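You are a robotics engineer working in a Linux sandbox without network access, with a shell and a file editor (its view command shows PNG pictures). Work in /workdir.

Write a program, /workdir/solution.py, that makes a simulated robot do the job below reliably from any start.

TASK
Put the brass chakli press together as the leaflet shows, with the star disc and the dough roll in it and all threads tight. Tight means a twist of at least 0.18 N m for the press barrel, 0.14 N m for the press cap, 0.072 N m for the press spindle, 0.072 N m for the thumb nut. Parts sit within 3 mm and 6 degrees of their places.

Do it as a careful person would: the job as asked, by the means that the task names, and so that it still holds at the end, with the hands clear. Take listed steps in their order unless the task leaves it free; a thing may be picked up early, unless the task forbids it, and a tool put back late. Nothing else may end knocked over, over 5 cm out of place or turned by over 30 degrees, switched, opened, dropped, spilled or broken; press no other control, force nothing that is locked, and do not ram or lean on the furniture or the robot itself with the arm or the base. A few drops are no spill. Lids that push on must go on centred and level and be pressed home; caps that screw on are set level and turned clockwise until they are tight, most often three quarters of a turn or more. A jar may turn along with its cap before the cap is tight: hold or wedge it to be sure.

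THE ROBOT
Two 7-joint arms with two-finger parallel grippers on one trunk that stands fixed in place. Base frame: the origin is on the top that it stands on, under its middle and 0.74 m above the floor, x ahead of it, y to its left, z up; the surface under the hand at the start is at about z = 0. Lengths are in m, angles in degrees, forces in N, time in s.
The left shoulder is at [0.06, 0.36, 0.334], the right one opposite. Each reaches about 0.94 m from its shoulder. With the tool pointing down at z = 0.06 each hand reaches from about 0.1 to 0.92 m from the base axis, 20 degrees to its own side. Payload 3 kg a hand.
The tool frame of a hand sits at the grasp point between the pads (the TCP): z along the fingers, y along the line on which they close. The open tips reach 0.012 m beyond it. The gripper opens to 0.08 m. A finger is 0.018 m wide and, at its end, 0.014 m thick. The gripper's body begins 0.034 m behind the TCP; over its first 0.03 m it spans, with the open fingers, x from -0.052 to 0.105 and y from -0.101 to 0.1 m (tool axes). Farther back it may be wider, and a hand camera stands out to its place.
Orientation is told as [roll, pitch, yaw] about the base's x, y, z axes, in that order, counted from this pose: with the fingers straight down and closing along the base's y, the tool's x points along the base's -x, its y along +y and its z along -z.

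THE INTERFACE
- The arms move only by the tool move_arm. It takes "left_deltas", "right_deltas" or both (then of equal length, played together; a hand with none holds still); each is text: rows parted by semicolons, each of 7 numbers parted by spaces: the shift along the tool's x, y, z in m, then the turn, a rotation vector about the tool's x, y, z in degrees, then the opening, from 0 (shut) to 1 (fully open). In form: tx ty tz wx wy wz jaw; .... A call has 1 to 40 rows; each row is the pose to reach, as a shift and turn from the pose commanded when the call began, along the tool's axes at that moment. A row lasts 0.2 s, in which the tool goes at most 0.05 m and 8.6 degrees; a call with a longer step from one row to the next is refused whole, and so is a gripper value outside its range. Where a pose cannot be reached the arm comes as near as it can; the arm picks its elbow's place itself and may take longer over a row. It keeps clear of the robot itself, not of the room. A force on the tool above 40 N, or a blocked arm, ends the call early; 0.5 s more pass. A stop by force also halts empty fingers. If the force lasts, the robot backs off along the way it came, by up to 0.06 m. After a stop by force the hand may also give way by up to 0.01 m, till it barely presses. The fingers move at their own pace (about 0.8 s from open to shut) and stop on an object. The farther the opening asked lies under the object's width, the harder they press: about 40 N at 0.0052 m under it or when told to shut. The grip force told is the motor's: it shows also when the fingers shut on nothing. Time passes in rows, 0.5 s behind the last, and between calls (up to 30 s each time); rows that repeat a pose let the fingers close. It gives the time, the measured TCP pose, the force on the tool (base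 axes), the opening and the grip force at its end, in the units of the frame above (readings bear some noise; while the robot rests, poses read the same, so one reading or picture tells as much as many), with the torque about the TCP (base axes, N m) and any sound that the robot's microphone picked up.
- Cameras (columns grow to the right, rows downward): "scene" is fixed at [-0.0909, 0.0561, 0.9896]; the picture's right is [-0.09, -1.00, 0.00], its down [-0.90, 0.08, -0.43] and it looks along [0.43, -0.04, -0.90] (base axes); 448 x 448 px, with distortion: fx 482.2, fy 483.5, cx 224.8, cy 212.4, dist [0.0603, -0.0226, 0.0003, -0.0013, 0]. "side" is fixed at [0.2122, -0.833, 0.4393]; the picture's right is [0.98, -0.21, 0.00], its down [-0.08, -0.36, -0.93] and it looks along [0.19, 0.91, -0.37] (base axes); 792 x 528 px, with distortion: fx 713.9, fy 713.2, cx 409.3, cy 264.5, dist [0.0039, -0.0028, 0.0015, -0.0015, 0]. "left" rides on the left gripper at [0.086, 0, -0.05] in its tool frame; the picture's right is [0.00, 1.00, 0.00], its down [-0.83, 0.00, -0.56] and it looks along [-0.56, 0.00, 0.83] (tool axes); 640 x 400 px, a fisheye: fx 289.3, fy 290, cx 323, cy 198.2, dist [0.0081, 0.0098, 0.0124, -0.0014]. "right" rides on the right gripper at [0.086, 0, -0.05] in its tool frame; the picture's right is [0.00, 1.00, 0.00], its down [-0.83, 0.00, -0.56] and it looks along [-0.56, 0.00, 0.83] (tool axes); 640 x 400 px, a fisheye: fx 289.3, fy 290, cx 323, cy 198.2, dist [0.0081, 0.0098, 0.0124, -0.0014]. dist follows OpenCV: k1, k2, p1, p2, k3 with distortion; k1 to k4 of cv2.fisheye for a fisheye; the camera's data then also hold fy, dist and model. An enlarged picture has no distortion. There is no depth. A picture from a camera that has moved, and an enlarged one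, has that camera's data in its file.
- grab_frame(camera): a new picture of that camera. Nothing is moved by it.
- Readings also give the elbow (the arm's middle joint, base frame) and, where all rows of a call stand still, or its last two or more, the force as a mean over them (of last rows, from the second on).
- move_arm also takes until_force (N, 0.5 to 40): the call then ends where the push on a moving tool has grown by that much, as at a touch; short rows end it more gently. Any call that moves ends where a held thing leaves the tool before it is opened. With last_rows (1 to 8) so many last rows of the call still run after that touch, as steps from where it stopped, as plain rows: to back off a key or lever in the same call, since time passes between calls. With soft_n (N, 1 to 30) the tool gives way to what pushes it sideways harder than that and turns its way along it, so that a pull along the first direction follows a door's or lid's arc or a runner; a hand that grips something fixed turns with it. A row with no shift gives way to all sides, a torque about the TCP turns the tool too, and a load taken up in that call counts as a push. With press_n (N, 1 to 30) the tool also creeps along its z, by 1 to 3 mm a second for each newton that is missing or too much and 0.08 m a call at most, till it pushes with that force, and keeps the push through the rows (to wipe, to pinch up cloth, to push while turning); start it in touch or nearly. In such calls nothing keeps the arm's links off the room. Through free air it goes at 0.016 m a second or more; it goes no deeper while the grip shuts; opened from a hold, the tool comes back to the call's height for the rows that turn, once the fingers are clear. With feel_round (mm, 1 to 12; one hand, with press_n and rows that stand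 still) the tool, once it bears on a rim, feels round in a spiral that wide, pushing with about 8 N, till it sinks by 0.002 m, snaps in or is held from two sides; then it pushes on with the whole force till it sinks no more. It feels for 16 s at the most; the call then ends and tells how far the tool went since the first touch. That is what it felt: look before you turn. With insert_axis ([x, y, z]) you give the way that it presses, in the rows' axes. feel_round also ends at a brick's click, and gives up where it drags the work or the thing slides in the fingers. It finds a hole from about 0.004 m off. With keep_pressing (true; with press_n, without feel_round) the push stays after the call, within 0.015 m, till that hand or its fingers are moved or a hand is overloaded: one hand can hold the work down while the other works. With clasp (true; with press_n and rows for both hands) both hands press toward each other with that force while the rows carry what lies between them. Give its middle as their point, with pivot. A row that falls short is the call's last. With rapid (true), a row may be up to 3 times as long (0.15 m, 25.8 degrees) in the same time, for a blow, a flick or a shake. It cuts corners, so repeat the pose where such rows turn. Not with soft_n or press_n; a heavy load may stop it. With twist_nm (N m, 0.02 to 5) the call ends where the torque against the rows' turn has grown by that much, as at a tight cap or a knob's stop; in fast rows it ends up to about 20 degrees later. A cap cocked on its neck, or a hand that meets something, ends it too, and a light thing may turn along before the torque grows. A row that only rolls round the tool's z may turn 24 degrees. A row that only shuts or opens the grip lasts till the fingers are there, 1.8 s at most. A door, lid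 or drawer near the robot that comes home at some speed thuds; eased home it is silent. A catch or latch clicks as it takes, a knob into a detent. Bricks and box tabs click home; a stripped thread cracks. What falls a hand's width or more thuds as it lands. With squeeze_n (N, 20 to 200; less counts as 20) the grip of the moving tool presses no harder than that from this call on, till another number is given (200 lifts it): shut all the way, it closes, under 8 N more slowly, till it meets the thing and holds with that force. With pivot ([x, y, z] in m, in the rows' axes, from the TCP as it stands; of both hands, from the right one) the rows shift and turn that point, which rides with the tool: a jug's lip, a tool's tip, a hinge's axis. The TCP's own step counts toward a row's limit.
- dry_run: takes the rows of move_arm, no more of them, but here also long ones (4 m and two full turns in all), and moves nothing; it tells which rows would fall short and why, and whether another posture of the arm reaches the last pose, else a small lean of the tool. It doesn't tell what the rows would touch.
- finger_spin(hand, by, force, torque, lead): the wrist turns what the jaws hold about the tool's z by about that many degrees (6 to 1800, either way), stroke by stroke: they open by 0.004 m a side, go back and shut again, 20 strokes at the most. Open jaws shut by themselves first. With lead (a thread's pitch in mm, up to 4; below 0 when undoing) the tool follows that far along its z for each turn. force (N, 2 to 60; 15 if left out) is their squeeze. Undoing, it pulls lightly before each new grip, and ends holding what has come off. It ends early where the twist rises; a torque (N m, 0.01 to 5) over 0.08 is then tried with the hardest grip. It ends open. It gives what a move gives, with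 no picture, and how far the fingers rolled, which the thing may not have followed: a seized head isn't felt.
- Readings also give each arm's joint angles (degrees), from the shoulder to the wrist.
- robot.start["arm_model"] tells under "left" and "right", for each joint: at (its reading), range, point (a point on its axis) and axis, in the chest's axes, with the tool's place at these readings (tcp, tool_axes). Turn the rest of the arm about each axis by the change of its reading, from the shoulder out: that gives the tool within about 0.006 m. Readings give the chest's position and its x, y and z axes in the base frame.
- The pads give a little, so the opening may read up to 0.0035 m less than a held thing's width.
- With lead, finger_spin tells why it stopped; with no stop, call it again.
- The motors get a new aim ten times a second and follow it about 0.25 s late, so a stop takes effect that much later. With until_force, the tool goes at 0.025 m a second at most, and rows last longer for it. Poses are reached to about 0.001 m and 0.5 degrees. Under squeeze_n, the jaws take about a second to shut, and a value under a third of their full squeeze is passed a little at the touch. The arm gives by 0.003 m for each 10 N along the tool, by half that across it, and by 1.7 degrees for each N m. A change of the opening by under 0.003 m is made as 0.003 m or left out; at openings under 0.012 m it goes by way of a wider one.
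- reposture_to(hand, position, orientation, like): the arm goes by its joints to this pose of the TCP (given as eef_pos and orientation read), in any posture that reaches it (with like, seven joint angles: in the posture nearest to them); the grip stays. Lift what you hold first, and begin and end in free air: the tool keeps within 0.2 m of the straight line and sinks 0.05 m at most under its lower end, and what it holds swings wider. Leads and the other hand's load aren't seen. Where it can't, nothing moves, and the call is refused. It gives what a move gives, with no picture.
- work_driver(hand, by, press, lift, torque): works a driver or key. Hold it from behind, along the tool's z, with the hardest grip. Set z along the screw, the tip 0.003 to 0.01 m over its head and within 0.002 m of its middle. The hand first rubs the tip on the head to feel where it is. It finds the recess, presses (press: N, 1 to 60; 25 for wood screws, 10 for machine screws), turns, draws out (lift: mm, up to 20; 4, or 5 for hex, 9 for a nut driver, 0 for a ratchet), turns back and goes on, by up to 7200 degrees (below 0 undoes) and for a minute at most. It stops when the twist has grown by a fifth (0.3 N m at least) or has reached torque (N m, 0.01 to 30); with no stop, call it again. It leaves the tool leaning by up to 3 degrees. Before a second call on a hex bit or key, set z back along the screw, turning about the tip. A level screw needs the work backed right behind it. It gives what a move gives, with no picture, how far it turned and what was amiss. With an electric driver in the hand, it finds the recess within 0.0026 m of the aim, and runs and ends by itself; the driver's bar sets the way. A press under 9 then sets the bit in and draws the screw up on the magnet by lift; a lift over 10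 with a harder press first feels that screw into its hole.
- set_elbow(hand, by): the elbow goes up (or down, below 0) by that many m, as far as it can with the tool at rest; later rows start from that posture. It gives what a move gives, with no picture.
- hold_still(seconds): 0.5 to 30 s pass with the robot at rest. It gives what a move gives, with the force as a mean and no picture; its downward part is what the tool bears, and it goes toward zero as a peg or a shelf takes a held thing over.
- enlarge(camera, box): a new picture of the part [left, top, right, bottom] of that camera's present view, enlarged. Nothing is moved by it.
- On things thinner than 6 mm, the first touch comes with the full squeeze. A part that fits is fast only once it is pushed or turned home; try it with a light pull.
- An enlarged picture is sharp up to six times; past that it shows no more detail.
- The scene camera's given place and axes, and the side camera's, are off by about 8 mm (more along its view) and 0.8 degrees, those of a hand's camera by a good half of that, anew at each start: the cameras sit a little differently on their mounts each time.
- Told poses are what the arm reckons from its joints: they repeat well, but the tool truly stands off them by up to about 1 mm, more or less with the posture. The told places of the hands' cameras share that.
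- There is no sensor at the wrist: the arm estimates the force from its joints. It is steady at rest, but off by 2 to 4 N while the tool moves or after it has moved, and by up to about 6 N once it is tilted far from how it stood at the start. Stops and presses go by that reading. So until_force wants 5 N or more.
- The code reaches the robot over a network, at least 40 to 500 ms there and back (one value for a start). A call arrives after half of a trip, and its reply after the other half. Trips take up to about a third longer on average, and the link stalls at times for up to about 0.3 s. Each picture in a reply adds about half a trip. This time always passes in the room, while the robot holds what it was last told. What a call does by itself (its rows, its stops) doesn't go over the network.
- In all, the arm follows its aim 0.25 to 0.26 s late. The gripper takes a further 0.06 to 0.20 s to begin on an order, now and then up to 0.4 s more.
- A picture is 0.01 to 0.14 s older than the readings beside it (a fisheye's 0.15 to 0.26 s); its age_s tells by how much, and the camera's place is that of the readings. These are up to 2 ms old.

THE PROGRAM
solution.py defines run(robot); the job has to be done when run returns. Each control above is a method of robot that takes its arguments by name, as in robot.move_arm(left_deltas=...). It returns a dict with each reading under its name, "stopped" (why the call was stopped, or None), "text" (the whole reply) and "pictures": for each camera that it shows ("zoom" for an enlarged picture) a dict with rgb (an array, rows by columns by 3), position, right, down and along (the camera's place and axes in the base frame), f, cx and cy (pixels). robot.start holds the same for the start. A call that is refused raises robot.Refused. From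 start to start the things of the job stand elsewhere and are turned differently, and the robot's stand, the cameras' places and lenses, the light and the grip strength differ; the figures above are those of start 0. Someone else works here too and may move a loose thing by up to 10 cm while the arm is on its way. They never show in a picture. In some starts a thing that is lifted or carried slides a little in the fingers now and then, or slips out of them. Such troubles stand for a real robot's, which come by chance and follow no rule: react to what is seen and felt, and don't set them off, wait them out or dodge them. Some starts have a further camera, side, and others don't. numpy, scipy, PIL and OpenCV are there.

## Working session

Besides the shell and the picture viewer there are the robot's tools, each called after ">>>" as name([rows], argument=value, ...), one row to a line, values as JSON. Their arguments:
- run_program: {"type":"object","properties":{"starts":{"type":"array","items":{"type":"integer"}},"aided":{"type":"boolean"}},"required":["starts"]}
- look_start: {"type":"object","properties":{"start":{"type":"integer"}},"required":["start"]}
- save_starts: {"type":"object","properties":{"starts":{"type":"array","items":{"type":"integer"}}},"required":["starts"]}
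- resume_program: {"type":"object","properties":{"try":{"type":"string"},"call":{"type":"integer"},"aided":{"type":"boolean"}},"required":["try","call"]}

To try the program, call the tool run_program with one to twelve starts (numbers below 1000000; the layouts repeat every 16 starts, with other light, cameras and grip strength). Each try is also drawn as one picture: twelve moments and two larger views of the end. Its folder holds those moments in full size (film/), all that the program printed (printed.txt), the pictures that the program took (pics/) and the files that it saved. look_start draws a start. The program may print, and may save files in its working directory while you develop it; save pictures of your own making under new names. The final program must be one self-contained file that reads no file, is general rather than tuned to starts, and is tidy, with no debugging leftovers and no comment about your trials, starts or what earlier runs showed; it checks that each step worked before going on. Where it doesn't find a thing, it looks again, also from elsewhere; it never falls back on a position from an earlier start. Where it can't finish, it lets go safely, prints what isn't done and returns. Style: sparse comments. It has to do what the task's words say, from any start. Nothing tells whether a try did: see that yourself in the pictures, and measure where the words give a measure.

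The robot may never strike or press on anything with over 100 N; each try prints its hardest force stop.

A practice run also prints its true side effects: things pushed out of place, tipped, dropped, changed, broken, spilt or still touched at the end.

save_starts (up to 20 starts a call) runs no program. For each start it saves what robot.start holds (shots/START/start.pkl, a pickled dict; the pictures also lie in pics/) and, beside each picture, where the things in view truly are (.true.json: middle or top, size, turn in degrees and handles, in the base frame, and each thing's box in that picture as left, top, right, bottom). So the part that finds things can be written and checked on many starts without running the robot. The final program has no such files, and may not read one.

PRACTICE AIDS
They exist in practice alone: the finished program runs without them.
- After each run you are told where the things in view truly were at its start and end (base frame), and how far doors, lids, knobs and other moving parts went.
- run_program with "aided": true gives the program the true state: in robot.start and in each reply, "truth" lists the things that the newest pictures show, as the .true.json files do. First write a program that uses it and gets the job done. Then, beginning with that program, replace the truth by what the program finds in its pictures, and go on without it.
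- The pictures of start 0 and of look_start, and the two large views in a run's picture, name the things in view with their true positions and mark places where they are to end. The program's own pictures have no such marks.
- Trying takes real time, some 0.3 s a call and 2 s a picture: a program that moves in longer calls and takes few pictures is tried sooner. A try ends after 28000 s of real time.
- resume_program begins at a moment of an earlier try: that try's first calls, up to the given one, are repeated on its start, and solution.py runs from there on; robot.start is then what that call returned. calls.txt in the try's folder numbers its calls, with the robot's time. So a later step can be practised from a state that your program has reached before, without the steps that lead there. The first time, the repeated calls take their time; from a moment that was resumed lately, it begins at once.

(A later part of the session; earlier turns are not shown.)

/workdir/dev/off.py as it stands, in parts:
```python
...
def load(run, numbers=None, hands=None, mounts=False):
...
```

>>> run_program(starts=[195,196,197,198,199,200,201,202,203,204,205,206])

```text
start 195: the program ran to its end; ended at 1385 s after 745 calls; force stops 0; side effects: none; picture: runs/062_start195/film.png
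truly, at the start (base frame, m): press ring middle [0.285, 0.03, 0.007], turned -90.0 degrees; star disc middle [0.365, 0.254, 0.023], turned -90.0 degrees; dough roll middle [0.232, 0.316, 0.033], turned -101.0 degrees; press piston middle [0.304, 0.284, 0.025], turned -5.0 degrees; press crank middle [0.252, -0.252, 0.03], turned -11.0 degrees; press barrel middle [0.353, -0.091, 0.033], turned 124.0 degrees; press cap middle [0.211, -0.161, 0.022], turned 145.0 degrees; press spindle middle [0.366, -0.251, 0.059], turned 87.0 degrees; thumb nut middle [0.241, -0.314, 0.011], turned -4.0 degrees; chakli press leaflet middle [0.563, 0.098, 0.133], turned -95.0 degrees; white crank board middle [0.315, -0.183, 0.022], turned -93.0 degrees; sieve disc middle [0.365, 0.184, 0.023], turned -90.0 degrees; ribbon disc middle [0.366, 0.324, 0.023], turned -90.0 degrees; white disc board middle [0.305, 0.254, 0.011], turned -90.0 degrees
truly, at the end (base frame, m): press ring middle [0.289, 0.023, 0.007], turned -2.0 degrees; star disc middle [0.289, 0.025, 0.004], turned -127.0 degrees; dough roll middle [0.288, 0.024, 0.03], turned -10.0 degrees; press piston middle [0.288, 0.024, 0.071], turned 134.0 degrees; press crank middle [0.306, 0.0, 0.191], turned -55.0 degrees; press barrel middle [0.289, 0.023, 0.05], turned -96.0 degrees; press cap middle [0.289, 0.023, 0.099], turned -146.0 degrees; press spindle middle [0.289, 0.023, 0.139], turned -53.0 degrees; thumb nut middle [0.289, 0.023, 0.191], turned -105.0 degrees
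The press is together and its threads are tight.

start 196: the program ran to its end; ended at 1967 s after 1035 calls; force stops 0; side effects: none; picture: runs/062_start196/film.png
truly, at the start (base frame, m): press ring middle [0.285, 0.03, 0.007], turned -90.0 degrees; star disc middle [0.365, 0.245, 0.023], turned -90.0 degrees; dough roll middle [0.278, 0.282, 0.033], turned -110.0 degrees; press piston middle [0.249, 0.353, 0.025], turned 41.0 degrees; press crank middle [0.19, -0.248, 0.03], turned 59.0 degrees; press barrel middle [0.325, -0.109, 0.033], turned 25.0 degrees; press cap middle [0.204, -0.097, 0.022], turned 90.0 degrees; press spindle middle [0.36, -0.25, 0.059], turned 90.0 degrees; thumb nut middle [0.394, -0.048, 0.011], turned 2.0 degrees; chakli press leaflet middle [0.549, -0.083, 0.133], turned -84.0 degrees; white crank board middle [0.305, -0.185, 0.022], turned -90.0 degrees; ribbon disc middle [0.365, 0.315, 0.023], turned -90.0 degrees; sieve disc middle [0.365, 0.175, 0.023], turned -90.0 degrees; checked cloth middle [0.521, 0.495, 0.018], its own corners [[0.556, 0.396, 0.001], [0.459, 0.438, 0.001], [0.415, 0.445, 0.002], [0.58, 0.635, 0.004]], 29% lying open; white disc board middle [0.305, 0.245, 0.011], turned -90.0 degrees
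truly, at the end (base frame, m): press ring middle [0.28, 0.033, 0.007], turned 10.0 degrees; star disc middle [0.281, 0.033, 0.004], turned -115.0 degrees; dough roll middle [0.28, 0.032, 0.03], turned 42.0 degrees; press piston middle [0.28, 0.032, 0.071], turned 149.0 degrees; press crank middle [0.307, 0.045, 0.191], turned 25.0 degrees; press barrel middle [0.28, 0.033, 0.05], turned -107.0 degrees; press cap middle [0.28, 0.033, 0.099], turned -158.0 degrees; press spindle middle [0.28, 0.033, 0.139], turned -61.0 degrees; thumb nut middle [0.28, 0.033, 0.191], turned 24.0 degrees
Setback: the thumb nut is not where it was.
Setback: the right hand missed its grip.
Setback: the left hand missed its grip.
Setback: the thumb nut slipped out of the hand.
Setback: the thumb nut slipped out of the hand.
The press is together and its threads are tight.

start 197: the program ran to its end; ended at 1742 s after 877 calls; force stops 0; side effects: none; picture: runs/062_start197/film.png
truly, at the start (base frame, m): press ring middle [0.285, 0.03, 0.007], turned -90.0 degrees; star disc middle [0.365, 0.245, 0.023], turned -90.0 degrees; dough roll middle [0.277, 0.426, 0.02], turned -4.0 degrees; press piston middle [0.188, 0.284, 0.023], turned -115.0 degrees; press crank middle [0.24, -0.316, 0.022], turned -178.0 degrees; press barrel middle [0.314, -0.081, 0.033], turned -46.0 degrees; press cap middle [0.224, -0.127, 0.022], turned -93.0 degrees; press spindle middle [0.36, -0.25, 0.059], turned 90.0 degrees; thumb nut middle [0.43, -0.132, 0.011], turned -92.0 degrees; chakli press leaflet middle [0.568, -0.034, 0.133], turned -85.0 degrees; white crank board middle [0.305, -0.185, 0.022], turned -90.0 degrees; sieve disc middle [0.365, 0.175, 0.023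], turned -90.0 degrees; ribbon disc middle [0.365, 0.315, 0.023], turned -90.0 degrees; white disc board middle [0.305, 0.245, 0.011], turned -90.0 degrees; checked cloth middle [0.521, 0.495, 0.018], its own corners [[0.556, 0.396, 0.001], [0.459, 0.438, 0.001], [0.415, 0.445, 0.002], [0.58, 0.636, 0.004]], 29% lying open
truly, at the end (base frame, m): press ring middle [0.301, 0.027, 0.007], turned 86.0 degrees; star disc middle [0.301, 0.028, 0.004], turned -39.0 degrees; dough roll middle [0.301, 0.026, 0.03], turned 131.0 degrees; press piston middle [0.301, 0.028, 0.071], turned 160.0 degrees; press crank middle [0.326, 0.042, 0.191], turned 31.0 degrees; press barrel middle [0.301, 0.027, 0.05], turned 18.0 degrees; press cap middle [0.301, 0.027, 0.099], turned 44.0 degrees; press spindle middle [0.301, 0.027, 0.139], turned 32.0 degrees; thumb nut middle [0.301, 0.027, 0.191], turned 58.0 degrees
Setback: the piston slipped out of the hand.
Setback: the press is not where it was.
The press is together and its threads are tight.

start 198: the program ran to its end; ended at 1689 s after 915 calls; force stops 0; side effects: none; picture: runs/062_start198/film.png
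truly, at the start (base frame, m): press ring middle [0.235, 0.08, 0.007], turned -90.0 degrees; star disc middle [0.315, 0.295, 0.023], turned -90.0 degrees; dough roll middle [0.205, 0.24, 0.033], turned -90.0 degrees; press piston middle [0.212, 0.301, 0.025], turned -80.0 degrees; press crank middle [0.35, -0.079, 0.03], turned 52.0 degrees; press barrel middle [0.266, -0.21, 0.033], turned -79.0 degrees; press cap middle [0.212, -0.074, 0.022], turned -84.0 degrees; press spindle middle [0.327, -0.17, 0.059], turned 95.0 degrees; thumb nut middle [0.136, -0.126, 0.009], turned -40.0 degrees; chakli press leaflet middle [0.504, 0.048, 0.133], turned -91.0 degrees; white crank board middle [0.267, -0.111, 0.022], turned -85.0 degrees; sieve disc middle [0.315, 0.225, 0.023], turned -90.0 degrees; ribbon disc middle [0.315, 0.365, 0.023], turned -90.0 degrees; white disc board middle [0.255, 0.295, 0.011], turned -90.0 degrees; checked cloth middle [0.471, 0.545, 0.018], its own corners [[0.506, 0.446, 0.001], [0.409, 0.488, 0.001], [0.365, 0.495, 0.002], [0.53, 0.685, 0.004]], 29% lying open
truly, at the end (base frame, m): press ring middle [0.238, 0.091, 0.007], turned 61.0 degrees; star disc middle [0.237, 0.091, 0.004], turned 52.0 degrees; dough roll middle [0.236, 0.092, 0.03], turned -4.0 degrees; press piston middle [0.237, 0.091, 0.071], turned -9.0 degrees; press crank middle [0.237, 0.119, 0.191], turned 92.0 degrees; press barrel middle [0.238, 0.091, 0.05], turned -49.0 degrees; press cap middle [0.238, 0.091, 0.099], turned -112.0 degrees; press spindle middle [0.238, 0.091, 0.139], turned -87.0 degrees; thumb nut middle [0.238, 0.091, 0.191], turned 156.0 degrees
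Setback: the star disc slipped out of the hand.
Setback: the barrel slipped out of the hand.
Setback: no clear way for the left arm.
Setback: the piston slipped out of the hand.
Setback: the thumb nut slipped out of the hand.
Setback: the thumb nut slipped out of the hand.
The press is together and its threads are tight.

start 199: the program ran to its end; ended at 1319 s after 811 calls; force stops 0; side effects: none; picture: runs/062_start199/film.png
truly, at the start (base frame, m): press ring middle [0.285, 0.03, 0.007], turned -90.0 degrees; star disc middle [0.365, 0.245, 0.023], turned -90.0 degrees; dough roll middle [0.148, 0.254, 0.02], turned 109.0 degrees; press piston middle [0.268, 0.253, 0.025], turned 32.0 degrees; press crank middle [0.27, -0.252, 0.03], turned 30.0 degrees; press barrel middle [0.411, -0.296, 0.033], turned -97.0 degrees; press cap middle [0.226, -0.112, 0.022], turned 58.0 degrees; press spindle middle [0.36, -0.25, 0.059], turned 90.0 degrees; thumb nut middle [0.203, -0.27, 0.017], turned -170.0 degrees; chakli press leaflet middle [0.551, -0.017, 0.133], turned -87.0 degrees; sieve disc middle [0.365, 0.175, 0.023], turned -90.0 degrees; ribbon disc middle [0.365, 0.315, 0.023], turned -90.0 degrees; white disc board middle [0.305, 0.245, 0.011], turned -90.0 degrees; white crank board middle [0.305, -0.185, 0.022], turned -90.0 degrees
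truly, at the end (base frame, m): press ring middle [0.288, 0.029, 0.007], turned 9.0 degrees; star disc middle [0.288, 0.03, 0.004], turned -115.0 degrees; dough roll middle [0.287, 0.032, 0.03], turned -116.0 degrees; press piston middle [0.288, 0.029, 0.071], turned -179.0 degrees; press crank middle [0.291, 0.001, 0.191], turned -83.0 degrees; press barrel middle [0.288, 0.029, 0.05], turned -69.0 degrees; press cap middle [0.288, 0.029, 0.099], turned 116.0 degrees; press spindle middle [0.288, 0.029, 0.139], turned -80.0 degrees; thumb nut middle [0.288, 0.029, 0.191], turned -105.0 degrees
Setback: the dough roll slipped in the hand.
The press is together and its threads are tight.

start 200: the program ran to its end; ended at 1365 s after 814 calls; force stops 1, the hardest at 40 N; side effects: none; picture: runs/062_start200/film.png
truly, at the start (base frame, m): press ring middle [0.235, -0.02, 0.007], turned -90.0 degrees; star disc middle [0.315, 0.195, 0.023], turned -90.0 degrees; dough roll middle [0.205, 0.14, 0.033], turned -90.0 degrees; press piston middle [0.244, 0.294, 0.025], turned 51.0 degrees; press crank middle [0.402, -0.187, 0.01], turned -82.0 degrees; press barrel middle [0.233, -0.128, 0.033], turned 107.0 degrees; press cap middle [0.141, -0.216, 0.021], turned -121.0 degrees; press spindle middle [0.31, -0.3, 0.059], turned 90.0 degrees; thumb nut middle [0.332, -0.344, 0.017], turned -171.0 degrees; chakli press leaflet middle [0.518, 0.032, 0.133], turned -91.0 degrees; sieve disc middle [0.315, 0.125, 0.023], turned -90.0 degrees; white crank board middle [0.255, -0.235, 0.022], turned -90.0 degrees; white disc board middle [0.255, 0.195, 0.011], turned -90.0 degrees; ribbon disc middle [0.315, 0.265, 0.023], turned -90.0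 degrees
truly, at the end (base frame, m): press ring middle [0.235, -0.02, 0.007], turned 146.0 degrees; star disc middle [0.236, -0.021, 0.004], turned 75.0 degrees; dough roll middle [0.235, -0.022, 0.03], turned -179.0 degrees; press piston middle [0.235, -0.021, 0.071], turned -37.0 degrees; press crank middle [0.254, 0.001, 0.191], turned 49.0 degrees; press barrel middle [0.235, -0.02, 0.05], turned 30.0 degrees; press cap middle [0.235, -0.02, 0.099], turned 79.0 degrees; press spindle middle [0.235, -0.02, 0.139], turned 52.0 degrees; thumb nut middle [0.235, -0.02, 0.191], turned 23.0 degrees
Setback: no clear way for the left arm.
Setback: the right arm was stopped: stopped (right hand): the force on the tool passed its limit at 40 N (the readings are from after the stop); the commanded pose is now the measured one.
The press is together and its threads are tight.

start 201: the program ran to its end; ended at 1318 s after 819 calls; force stops 0; side effects: none; picture: runs/062_start201/film.png
truly, at the start (base frame, m): press ring middle [0.285, 0.03, 0.007], turned -90.0 degrees; star disc middle [0.365, 0.245, 0.023], turned -90.0 degrees; dough roll middle [0.212, 0.251, 0.033], turned 168.0 degrees; press piston middle [0.284, 0.273, 0.025], turned -36.0 degrees; press crank middle [0.306, -0.337, 0.01], turned -173.0 degrees; press barrel middle [0.4, -0.101, 0.033], turned -60.0 degrees; press cap middle [0.232, -0.165, 0.022], turned -161.0 degrees; press spindle middle [0.36, -0.25, 0.059], turned 90.0 degrees; thumb nut middle [0.436, -0.17, 0.011], turned 97.0 degrees; chakli press leaflet middle [0.569, 0.067, 0.133], turned -91.0 degrees; sieve disc middle [0.365, 0.175, 0.023], turned -90.0 degrees; ribbon disc middle [0.365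, 0.315, 0.023], turned -90.0 degrees; white crank board middle [0.305, -0.185, 0.022], turned -90.0 degrees; white disc board middle [0.305, 0.245, 0.011], turned -90.0 degrees
truly, at the end (base frame, m): press ring middle [0.294, 0.023, 0.007], turned 65.0 degrees; star disc middle [0.294, 0.023, 0.004], turned -58.0 degrees; dough roll middle [0.293, 0.022, 0.03], turned -8.0 degrees; press piston middle [0.293, 0.023, 0.071], turned 164.0 degrees; press crank middle [0.318, 0.007, 0.191], turned -34.0 degrees; press barrel middle [0.294, 0.023, 0.05], turned -14.0 degrees; press cap middle [0.294, 0.023, 0.099], turned -47.0 degrees; press spindle middle [0.294, 0.023, 0.139], turned -31.0 degrees; thumb nut middle [0.294, 0.023, 0.191], turned -86.0 degrees
Setback: the hand met something on its way to the thumb nut.
The press is together and its threads are tight.

start 202: the program ran to its end; ended at 1513 s after 881 calls; force stops 0; side effects: none; picture: runs/062_start202/film.png
truly, at the start (base frame, m): press ring middle [0.285, -0.02, 0.007], turned -90.0 degrees; star disc middle [0.365, 0.195, 0.023], turned -90.0 degrees; dough roll middle [0.128, 0.213, 0.02], turned -105.0 degrees; press piston middle [0.282, 0.327, 0.021], turned 81.0 degrees; press crank middle [0.215, -0.272, 0.03], turned -19.0 degrees; press barrel middle [0.401, -0.203, 0.033], turned 16.0 degrees; press cap middle [0.198, -0.155, 0.022], turned 20.0 degrees; press spindle middle [0.36, -0.3, 0.059], turned 90.0 degrees; thumb nut middle [0.331, -0.153, 0.017], turned 64.0 degrees; chakli press leaflet middle [0.581, -0.002, 0.133], turned -90.0 degrees; white crank board middle [0.305, -0.235, 0.022], turned -90.0 degrees; sieve disc middle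 [0.365, 0.125, 0.023], turned -90.0 degrees; ribbon disc middle [0.365, 0.265, 0.023], turned -90.0 degrees; checked cloth middle [0.521, 0.445, 0.018], its own corners [[0.556, 0.346, 0.001], [0.459, 0.388, 0.001], [0.415, 0.395, 0.002], [0.58, 0.586, 0.004]], 29% lying open; white disc board middle [0.305, 0.195, 0.011], turned -90.0 degrees
truly, at the end (base frame, m): press ring middle [0.288, -0.017, 0.007], turned 10.0 degrees; star disc middle [0.287, -0.017, 0.004], turned -121.0 degrees; dough roll middle [0.289, -0.018, 0.03], turned -47.0 degrees; press piston middle [0.288, -0.018, 0.071], turned -109.0 degrees; press crank middle [0.3, -0.044, 0.191], turned -67.0 degrees; press barrel middle [0.288, -0.017, 0.05], turned 10.0 degrees; press cap middle [0.288, -0.017, 0.099], turned 155.0 degrees; press spindle middle [0.288, -0.017, 0.139], turned -64.0 degrees; thumb nut middle [0.288, -0.017, 0.191], turned 103.0 degrees
Setback: the barrel slipped out of the hand.
Setback: the dough roll is not where it was.
Setback: the crank is not where it was.
The press is together and its threads are tight.

start 203: the program ran to its end; ended at 1502 s after 861 calls; force stops 0; side effects: none; picture: runs/062_start203/film.png
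truly, at the start (base frame, m): press ring middle [0.235, -0.02, 0.007], turned -90.0 degrees; star disc middle [0.315, 0.195, 0.023], turned -90.0 degrees; dough roll middle [0.237, 0.372, 0.02], turned 12.0 degrees; press piston middle [0.139, 0.222, 0.023], turned -35.0 degrees; press crank middle [0.251, -0.318, 0.03], turned -50.0 degrees; press barrel middle [0.404, -0.268, 0.025], turned -1.0 degrees; press cap middle [0.154, -0.234, 0.022], turned 151.0 degrees; press spindle middle [0.31, -0.3, 0.059], turned 90.0 degrees; thumb nut middle [0.158, -0.167, 0.017], turned 30.0 degrees; chakli press leaflet middle [0.525, -0.074, 0.133], turned -92.0 degrees; sieve disc middle [0.315, 0.125, 0.023], turned -90.0 degrees; ribbon disc middle [0.315, 0.265, 0.023], turned -90.0 degrees; white crank board middle [0.255, -0.235, 0.022], turned -90.0 degrees; white disc board middle [0.255, 0.195, 0.011], turned -90.0 degrees
truly, at the end (base frame, m): press ring middle [0.231, -0.015, 0.007], turned 37.0 degrees; star disc middle [0.231, -0.015, 0.004], turned -92.0 degrees; dough roll middle [0.231, -0.013, 0.03], turned -171.0 degrees; press piston middle [0.231, -0.014, 0.071], turned 117.0 degrees; press crank middle [0.256, -0.001, 0.191], turned 28.0 degrees; press barrel middle [0.231, -0.015, 0.05], turned 14.0 degrees; press cap middle [0.231, -0.015, 0.099], turned -151.0 degrees; press spindle middle [0.231, -0.015, 0.139], turned -57.0 degrees; thumb nut middle [0.231, -0.015, 0.191], turned 157.0 degrees
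The press is together and its threads are tight.

start 204: the program ran to its end; ended at 1367 s after 830 calls; force stops 0; side effects: none; picture: runs/062_start204/film.png
truly, at the start (base frame, m): press ring middle [0.285, 0.03, 0.007], turned -90.0 degrees; star disc middle [0.365, 0.245, 0.023], turned -90.0 degrees; dough roll middle [0.279, 0.235, 0.033], turned 11.0 degrees; press piston middle [0.229, 0.332, 0.025], turned -54.0 degrees; press crank middle [0.401, -0.197, 0.03], turned 25.0 degrees; press barrel middle [0.387, -0.121, 0.033], turned 62.0 degrees; press cap middle [0.245, -0.13, 0.022], turned 158.0 degrees; press spindle middle [0.36, -0.25, 0.059], turned 90.0 degrees; thumb nut middle [0.228, -0.23, 0.017], turned -64.0 degrees; chakli press leaflet middle [0.581, 0.002, 0.133], turned -91.0 degrees; white crank board middle [0.305, -0.185, 0.022], turned -90.0 degrees; sieve disc middle [0.365, 0.175, 0.023], turned -90.0 degrees; ribbon disc middle [0.365, 0.315, 0.023], turned -90.0 degrees; white disc board middle [0.305, 0.245, 0.011], turned -90.0 degrees
truly, at the end (base frame, m): press ring middle [0.291, 0.028, 0.007], turned 22.0 degrees; star disc middle [0.29, 0.028, 0.004], turned -102.0 degrees; dough roll middle [0.29, 0.028, 0.03], turned 169.0 degrees; press piston middle [0.29, 0.029, 0.071], turned 106.0 degrees; press crank middle [0.295, -0.001, 0.191], turned -81.0 degrees; press barrel middle [0.291, 0.028, 0.05], turned 169.0 degrees; press cap middle [0.291, 0.028, 0.099], turned -128.0 degrees; press spindle middle [0.291, 0.028, 0.139], turned -77.0 degrees; thumb nut middle [0.291, 0.028, 0.191], turned -15.0 degrees
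Setback: the dough roll slipped in the hand.
Setback: the thumb nut is not where it was.
The press is together and its threads are tight.

start 205: the program ran to its end; ended at 1328 s after 746 calls; force stops 0; side effects: none; picture: runs/062_start205/film.png
truly, at the start (base frame, m): press ring middle [0.285, 0.03, 0.007], turned -90.0 degrees; star disc middle [0.365, 0.245, 0.023], turned -90.0 degrees; dough roll middle [0.255, 0.19, 0.033], turned -90.0 degrees; press piston middle [0.226, 0.339, 0.025], turned 167.0 degrees; press crank middle [0.331, -0.285, 0.03], turned 6.0 degrees; press barrel middle [0.377, -0.064, 0.033], turned 62.0 degrees; press cap middle [0.237, -0.122, 0.022], turned -155.0 degrees; press spindle middle [0.383, -0.239, 0.059], turned 89.0 degrees; thumb nut middle [0.316, -0.312, 0.009], turned -175.0 degrees; chakli press leaflet middle [0.567, 0.012, 0.133], turned -87.0 degrees; sieve disc middle [0.365, 0.175, 0.023], turned -90.0 degrees; ribbon disc middle [0.365, 0.315, 0.023], turned -90.0 degrees; white disc board middle [0.305, 0.245, 0.011], turned -90.0 degrees; white crank board middle [0.328, -0.173, 0.022], turned -91.0 degrees; checked cloth middle [0.521, 0.495, 0.018], its own corners [[0.556, 0.396, 0.001], [0.459, 0.438, 0.001], [0.415, 0.445, 0.002], [0.58, 0.635, 0.004]], 29% lying open
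truly, at the end (base frame, m): press ring middle [0.286, 0.032, 0.007], turned 29.0 degrees; star disc middle [0.286, 0.032, 0.004], turned -96.0 degrees; dough roll middle [0.286, 0.031, 0.03], turned 79.0 degrees; press piston middle [0.287, 0.032, 0.071], turned -21.0 degrees; press crank middle [0.303, 0.008, 0.191], turned -54.0 degrees; press barrel middle [0.286, 0.032, 0.05], turned -67.0 degrees; press cap middle [0.286, 0.032, 0.099], turned -84.0 degrees; press spindle middle [0.286, 0.032, 0.139], turned -51.0 degrees; thumb nut middle [0.286, 0.032, 0.191], turned -105.0 degrees
The press is together and its threads are tight.

start 206: the program ran to its end; ended at 1790 s after 904 calls; force stops 0; side effects: none; picture: runs/062_start206/film.png
truly, at the start (base frame, m): press ring middle [0.285, -0.07, 0.007], turned -90.0 degrees; star disc middle [0.365, 0.145, 0.023], turned -90.0 degrees; dough roll middle [0.27, 0.313, 0.025], turned -158.0 degrees; press piston middle [0.287, 0.217, 0.025], turned -64.0 degrees; press crank middle [0.256, -0.366, 0.03], turned -23.0 degrees; press barrel middle [0.373, -0.194, 0.033], turned 17.0 degrees; press cap middle [0.268, -0.187, 0.022], turned -111.0 degrees; press spindle middle [0.36, -0.35, 0.059], turned 90.0 degrees; thumb nut middle [0.409, -0.327, 0.017], turned -123.0 degrees; chakli press leaflet middle [0.558, -0.115, 0.133], turned -94.0 degrees; sieve disc middle [0.365, 0.075, 0.023], turned -90.0 degrees; white crank board middle [0.305, -0.285, 0.022], turned -90.0 degrees; ribbon disc middle [0.365, 0.215, 0.023], turned -90.0 degrees; white disc board middle [0.305, 0.145, 0.011], turned -90.0 degrees; checked cloth middle [0.521, 0.395, 0.018], its own corners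 [[0.556, 0.296, 0.001], [0.459, 0.338, 0.001], [0.415, 0.345, 0.002], [0.58, 0.535, 0.004]], 29% lying open
truly, at the end (base frame, m): press ring middle [0.29, -0.073, 0.007], turned 68.0 degrees; star disc middle [0.291, -0.073, 0.004], turned -76.0 degrees; dough roll middle [0.291, -0.073, 0.03], turned 87.0 degrees; press piston middle [0.29, -0.072, 0.071], turned 137.0 degrees; press crank middle [0.318, -0.081, 0.191], turned -18.0 degrees; press barrel middle [0.29, -0.073, 0.05], turned 158.0 degrees; press cap middle [0.29, -0.073, 0.099], turned -3.0 degrees; press spindle middle [0.29, -0.073, 0.139], turned -17.0 degrees; thumb nut middle [0.29, -0.073, 0.191], turned -61.0 degrees
Setback: the dough roll is not where it was.
Setback: the dough roll slipped out of the hand.
Setback: the crank is not where it was.
Setback: the crank is not where it was.
Setback: the crank is not where it was.
The press is together and its threads are tight.
```

```bash
cd /workdir; cp solution.py /tmp/solution_062.py; cmp solution.py <(cat src/*.py) && echo same; ls runs/062_start196; ls runs/062_start196/film | head -20; head -5 runs/062_start196/calls.txt | cut -c1-250; grep -il "crack\|thud" runs/062_*/calls.txt runs/062_*/printed.txt
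```

```text
same
calls.txt
film
film.png
pics
printed.txt
solution.py
00_0s.png
01_54s.png
02_121s.png
03_194s.png
04_311s.png
05_480s.png
06_664s.png
07_867s.png
08_1071s.png
09_1319s.png
10_1623s.png
11_1967s.png
1 0.9 s move_arm
2 2.6 s move_arm
3 5.0 s reposture_to
4 7.3 s reposture_to
5 9.5 s reposture_to
```

View /workdir/runs/062_start196/film.png

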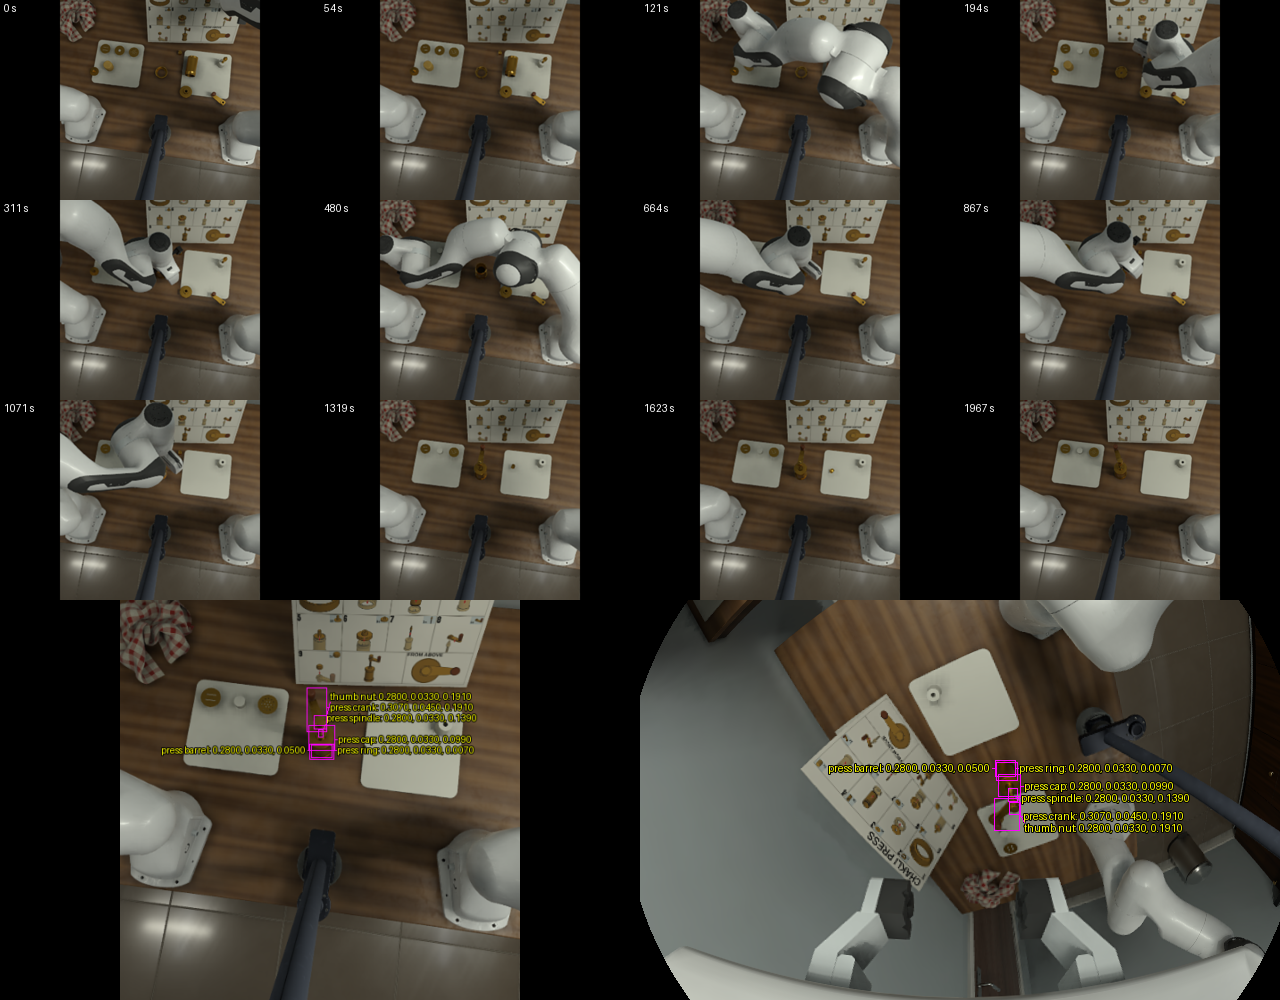

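```bash
cd /workdir; python3 - <<'E'
import glob,cv2,numpy as np
ims=[]
for s in range(195,207):
    f=sorted(glob.glob(f'runs/062_start{s}/film/11_*'))[0]
    im=cv2.imread(f); h,w=im.shape[:2]
    im=cv2.resize(im[:int(h*0.68)],(500,340),interpolation=cv2.INTER_CUBIC)
    im=np.uint8(np.clip(im*(120/im.mean()),0,255))
    cv2.putText(im,str(s),(8,330),0,0.8,(255,255,0),2); ims.append(im)
cv2.imwrite('dev/ends_062.png',np.vstack([np.hstack(ims[i:i+3]) for i in range(0,12,3)]))
E
cut -d' ' -f4- runs/062_start*/calls.txt | sort | uniq -c | sort -rn | head; cat dev/angles.py
```

```text
   5466 move_arm
   1768 reposture_to
   1513 hold_still
   1487 enlarge
import pickle,re,sys,glob
HOST={'barrel':('press barrel','press ring'),'cap':('press cap','press barrel'),'spindle':('press spindle','press cap'),'thumb':('thumb nut','press spindle')}
def angles(run):
    cur=None; last=None; out=[]; before=None
    for l in open('runs/%s/log.txt'%run):
        m=re.match(r'\s+#\d+ view (\d+)',l)
        if m: last=int(m[1])
        m=re.match(r'>> set_on \w+ (\w+)',l)
        if m: cur=m[1]; before=last
        if cur and l.startswith('<< examine'):
            T0,T1=(pickle.load(open('runs/%s/v%03d.pkl'%(run,n),'rb'))['truth'] for n in (before,last))
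            a,b=HOST[cur]
            if a in T0 and a in T1:
                rel=lambda T:T[a]['yaw']-T[b]['yaw']
                out.append('%s %d (ring turned %d)'%(cur,(rel(T0)-rel(T1))%360,(T0['press ring']['yaw']-T1['press ring']['yaw'])%360))
            cur=None
    return out
for run in sys.argv[1:]:
    try: print(run,angles(run))
    except Exception as e: print(run,'--',repr(e)[:60])
```

View /workdir/dev/ends_062.png

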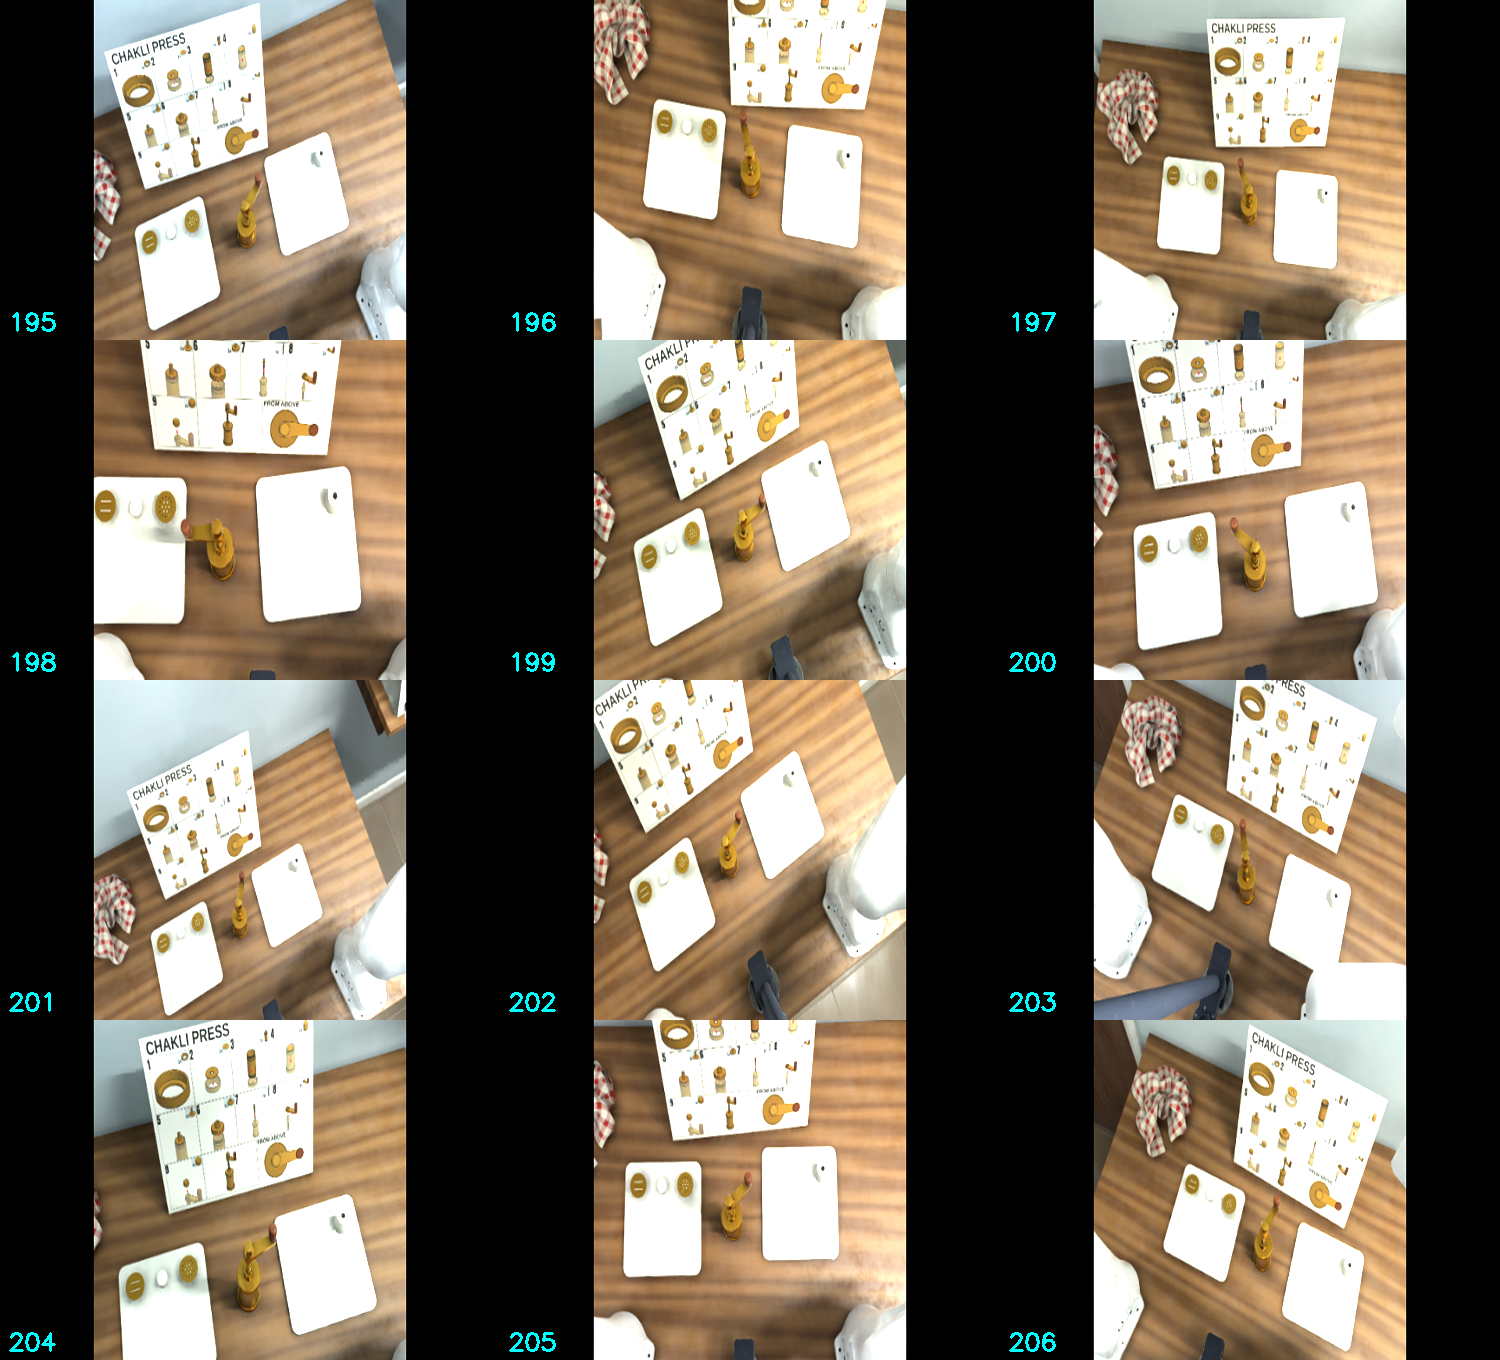

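```bash
cd /workdir; cat runs/062_start200/printed.txt | cut -c1-200; ls runs/062_start200/film; ls runs/062_start200/pics | wc -l; ls runs/062_start200/pics | head -8; python3 - <<'E'
rows=[l.split() for l in open('/workdir/runs/062_start200/calls.txt')]
ab={'move_arm':'m','reposture_to':'R','hold_still':'h','enlarge':'E'}
for i in range(0,len(rows),60):
    print(rows[i][0],rows[i][1],''.join(ab[r[3]] for r in rows[i:i+60]))
E
```

```text
Setback: no clear way for the left arm.
Setback: the right arm was stopped: stopped (right hand): the force on the tool passed its limit at 40 N (the readings are from after the stop); the commanded pose is now the measured one.
The press is together and its threads are tight.
00_0s.png
01_37s.png
02_102s.png
03_148s.png
04_216s.png
05_316s.png
06_484s.png
07_667s.png
08_830s.png
09_977s.png
10_1205s.png
11_1365s.png
240
000_left.json
000_left.png
000_right.json
000_right.png
000_scene.json
000_scene.png
000_side.json
000_side.png
1 1.2 mmRRRhEERhEERhEERhERhERhERhERhERhERRhEERhEERhEERhERhERhERhER
61 74.4 hERhEmRhERhEmRhEmmmmmmRhERhERmmmhEmmmmmmRhERhEmRhERhEmRRRhER
121 179.7 hEmRhEmmmmmmmRmmmmmRhERhERhERRhERhERhERRhERhEmRhERhEmRhEmmmm
181 291.5 mmRhERhERmmmhEmmmmmmmmmhmmmmmmmmmmmmmmmmmRRhERhEmRRRhERhEmRh
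241 401.5 EmmmmhhhmmRRhERhERmmmhEmmmmmmmmmRhERhEmRhERhEmRhEmmmmmmRhERh
301 483.8 ERmmmhEmmmmmmmmmRhERhEmRRhERhEmRRhEmmmmmmRhEmmmmmmRhERhEmRhE
361 580.4 mmmmmmRhERhERmmmhEmmmmmmmmmmmmmmmmmmmmmmmmmmmRRhERhEmRmmmmmm
421 692.6 mhmmmRRmhmmmmmmmmRRmmmmmmhEmRhERhEmRhEmmmmmmRhERhERmmmhEmmmm
481 788.8 mmmmmmmmmmmmmmmmmmmmmmmmmmmmmmmmmmmmmmmmmmmmmmmmmmmmmmmmmmmm
541 897.5 mmmmmmmmmmmmmmmmmmRhERhEmRRmmRhERhERhERRhERhERhEmRRhERhEmRRh
601 999.7 EmmmmhmmRRhEmmmmmmRRRRhERhEmRhEmmmmmmRhERhERmmmhEmmmmmmmmmmm
661 1098.0 mRhERhEmRhERhEmRhEmmmmmmRhERhERmmmhEmmmmmmmmmmmmmmmmmmmmmmmm
721 1210.1 mmmmmmmmmmmmmmmmmmmmmmmmmmmmmmmmmmmmmmmmmmmmmmmmmmmmmmmmmmmm
781 1314.8 mmmmmmmmmmmmmmmmmmmmmmmRhERhEmmmmR
```

View /workdir/runs/062_start200/film.png

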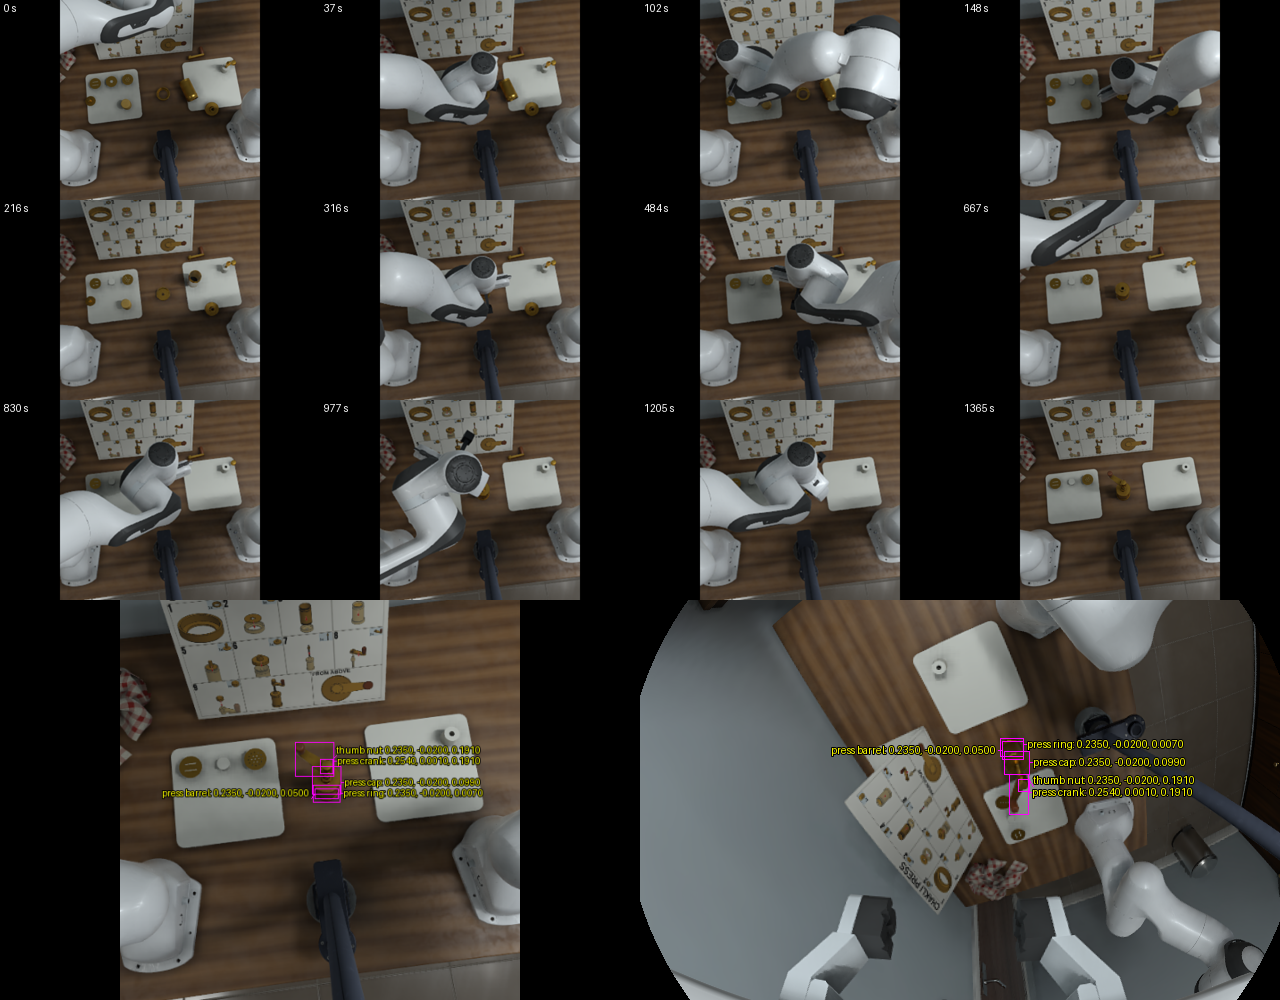

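```bash
cd /workdir; sed -n 556,600p runs/062_start200/calls.txt | tr '\n' ';'; echo; python3 - <<'E'
import json,glob
rows=[l.split() for l in open('/workdir/runs/062_start200/calls.txt')]
E=[r for r in rows if r[3]=='enlarge']
fs=sorted(f for f in glob.glob('/workdir/runs/062_start200/pics/*.json') if '000_' not in f)
print(len(E),len(fs))
for r,f in zip(E,fs):
    if 555<int(r[0])<625:
        j=json.load(open(f)); print(r[0],r[1],f.split('/')[-1],[round(v,3) for v in j['position']],[round(v,2) for v in j['along']])
E
cat dev/offjob.py; ls runs | grep -E "start(8|120|24|40)$"; cat runs/061_start120/printed.txt | cut -c1-160
```

```text
556 919.8 s move_arm;557 920.8 s move_arm;558 922.2 s move_arm;559 925.8 s reposture_to;560 926.9 s hold_still;561 927.0 s enlarge;562 930.2 s reposture_to;563 931.3 s hold_still;564 931.4 s enlarge;565 934.5 s move_arm;566 938.1 s reposture_to;567 941.1 s reposture_to;568 941.9 s move_arm;569 943.3 s move_arm;570 945.4 s reposture_to;571 946.5 s hold_still;572 946.6 s enlarge;573 949.0 s reposture_to;574 950.1 s hold_still;575 950.2 s enlarge;576 952.1 s reposture_to;577 953.2 s hold_still;578 953.3 s enlarge;579 956.7 s reposture_to;580 958.6 s reposture_to;581 959.8 s hold_still;582 959.9 s enlarge;583 962.3 s reposture_to;584 963.4 s hold_still;585 963.5 s enlarge;586 965.3 s reposture_to;587 966.5 s hold_still;588 966.6 s enlarge;589 976.9 s move_arm;590 980.3 s reposture_to;591 983.6 s reposture_to;592 984.7 s hold_still;593 984.8 s enlarge;594 988.0 s reposture_to;595 989.1 s hold_still;596 989.2 s enlarge;597 992.6 s move_arm;598 995.6 s reposture_to;599 998.5 s reposture_to;600 999.6 s hold_still;
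116 116
561 927.0 613_zoom.json [0.281, 0.056, 0.311] [-0.28, -0.49, -0.83]
564 931.4 616_zoom.json [0.304, -0.074, 0.311] [-0.43, 0.36, -0.83]
572 946.6 624_zoom.json [0.333, -0.413, 0.448] [0.02, 0.53, -0.85]
575 950.2 627_zoom.json [0.492, -0.215, 0.456] [-0.52, 0.08, -0.85]
578 953.3 630_zoom.json [0.305, -0.023, 0.45] [-0.16, -0.47, -0.87]
582 959.9 634_zoom.json [0.337, 0.414, 0.437] [0.01, -0.54, -0.84]
585 963.5 637_zoom.json [0.496, 0.217, 0.439] [-0.54, -0.08, -0.84]
588 966.6 640_zoom.json [0.296, 0.019, 0.44] [-0.14, 0.49, -0.86]
593 984.8 646_zoom.json [0.433, -0.26, 0.141] [-0.28, 0.48, -0.83]
596 989.2 649_zoom.json [0.309, -0.215, 0.141] [0.53, 0.19, -0.83]
601 999.7 654_zoom.json [0.515, -0.205, 0.104] [-0.66, -0.05, -0.75]
612 1017.4 665_zoom.json [0.275, -0.156, 0.191] [-0.44, 0.26, -0.86]
624 1034.6 678_zoom.json [0.294, -0.105, 0.171] [-0.28, -0.49, -0.83]
exec(open('/workdir/dev/off.py').read())
import os; os.chdir('/tmp')
exec(open('/workdir/dev/dbg.py').read().replace("def desc(t)","def desc_(t)"))
def offjob(run, name, **joints):
    robot=types.SimpleNamespace(start={}); job=restore(robot,run,name)
    for h in job.hands: setq(h, np.array(joints.get(h.name,PARKED),float))
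    return job
def setq(h,q):
    T=h.arm.forward(q)[0]; h.readings.update({h.name+'_joint angles':q,h.name+'_eef_pos':T[:3,3],h.name+'_orientation':Rotation.from_matrix(T[:3,:3]@TOOL_DOWN).as_euler('xyz',degrees=True),h.name+'_finger_gap':h.opening})
def views_of(run,job,nums):
    V,H=load(run,nums,hands={h.name:h for h in job.hands}); return V
def show(ims,cols=2,size=800): mont(ims,'/workdir/dev/v.png',cols,size,1.0)
005_start8
006_start8
031_start8
055_start8
059_start8
061_start120
Setback: the dough roll is not where it was.
The press is together and its threads are tight.
```

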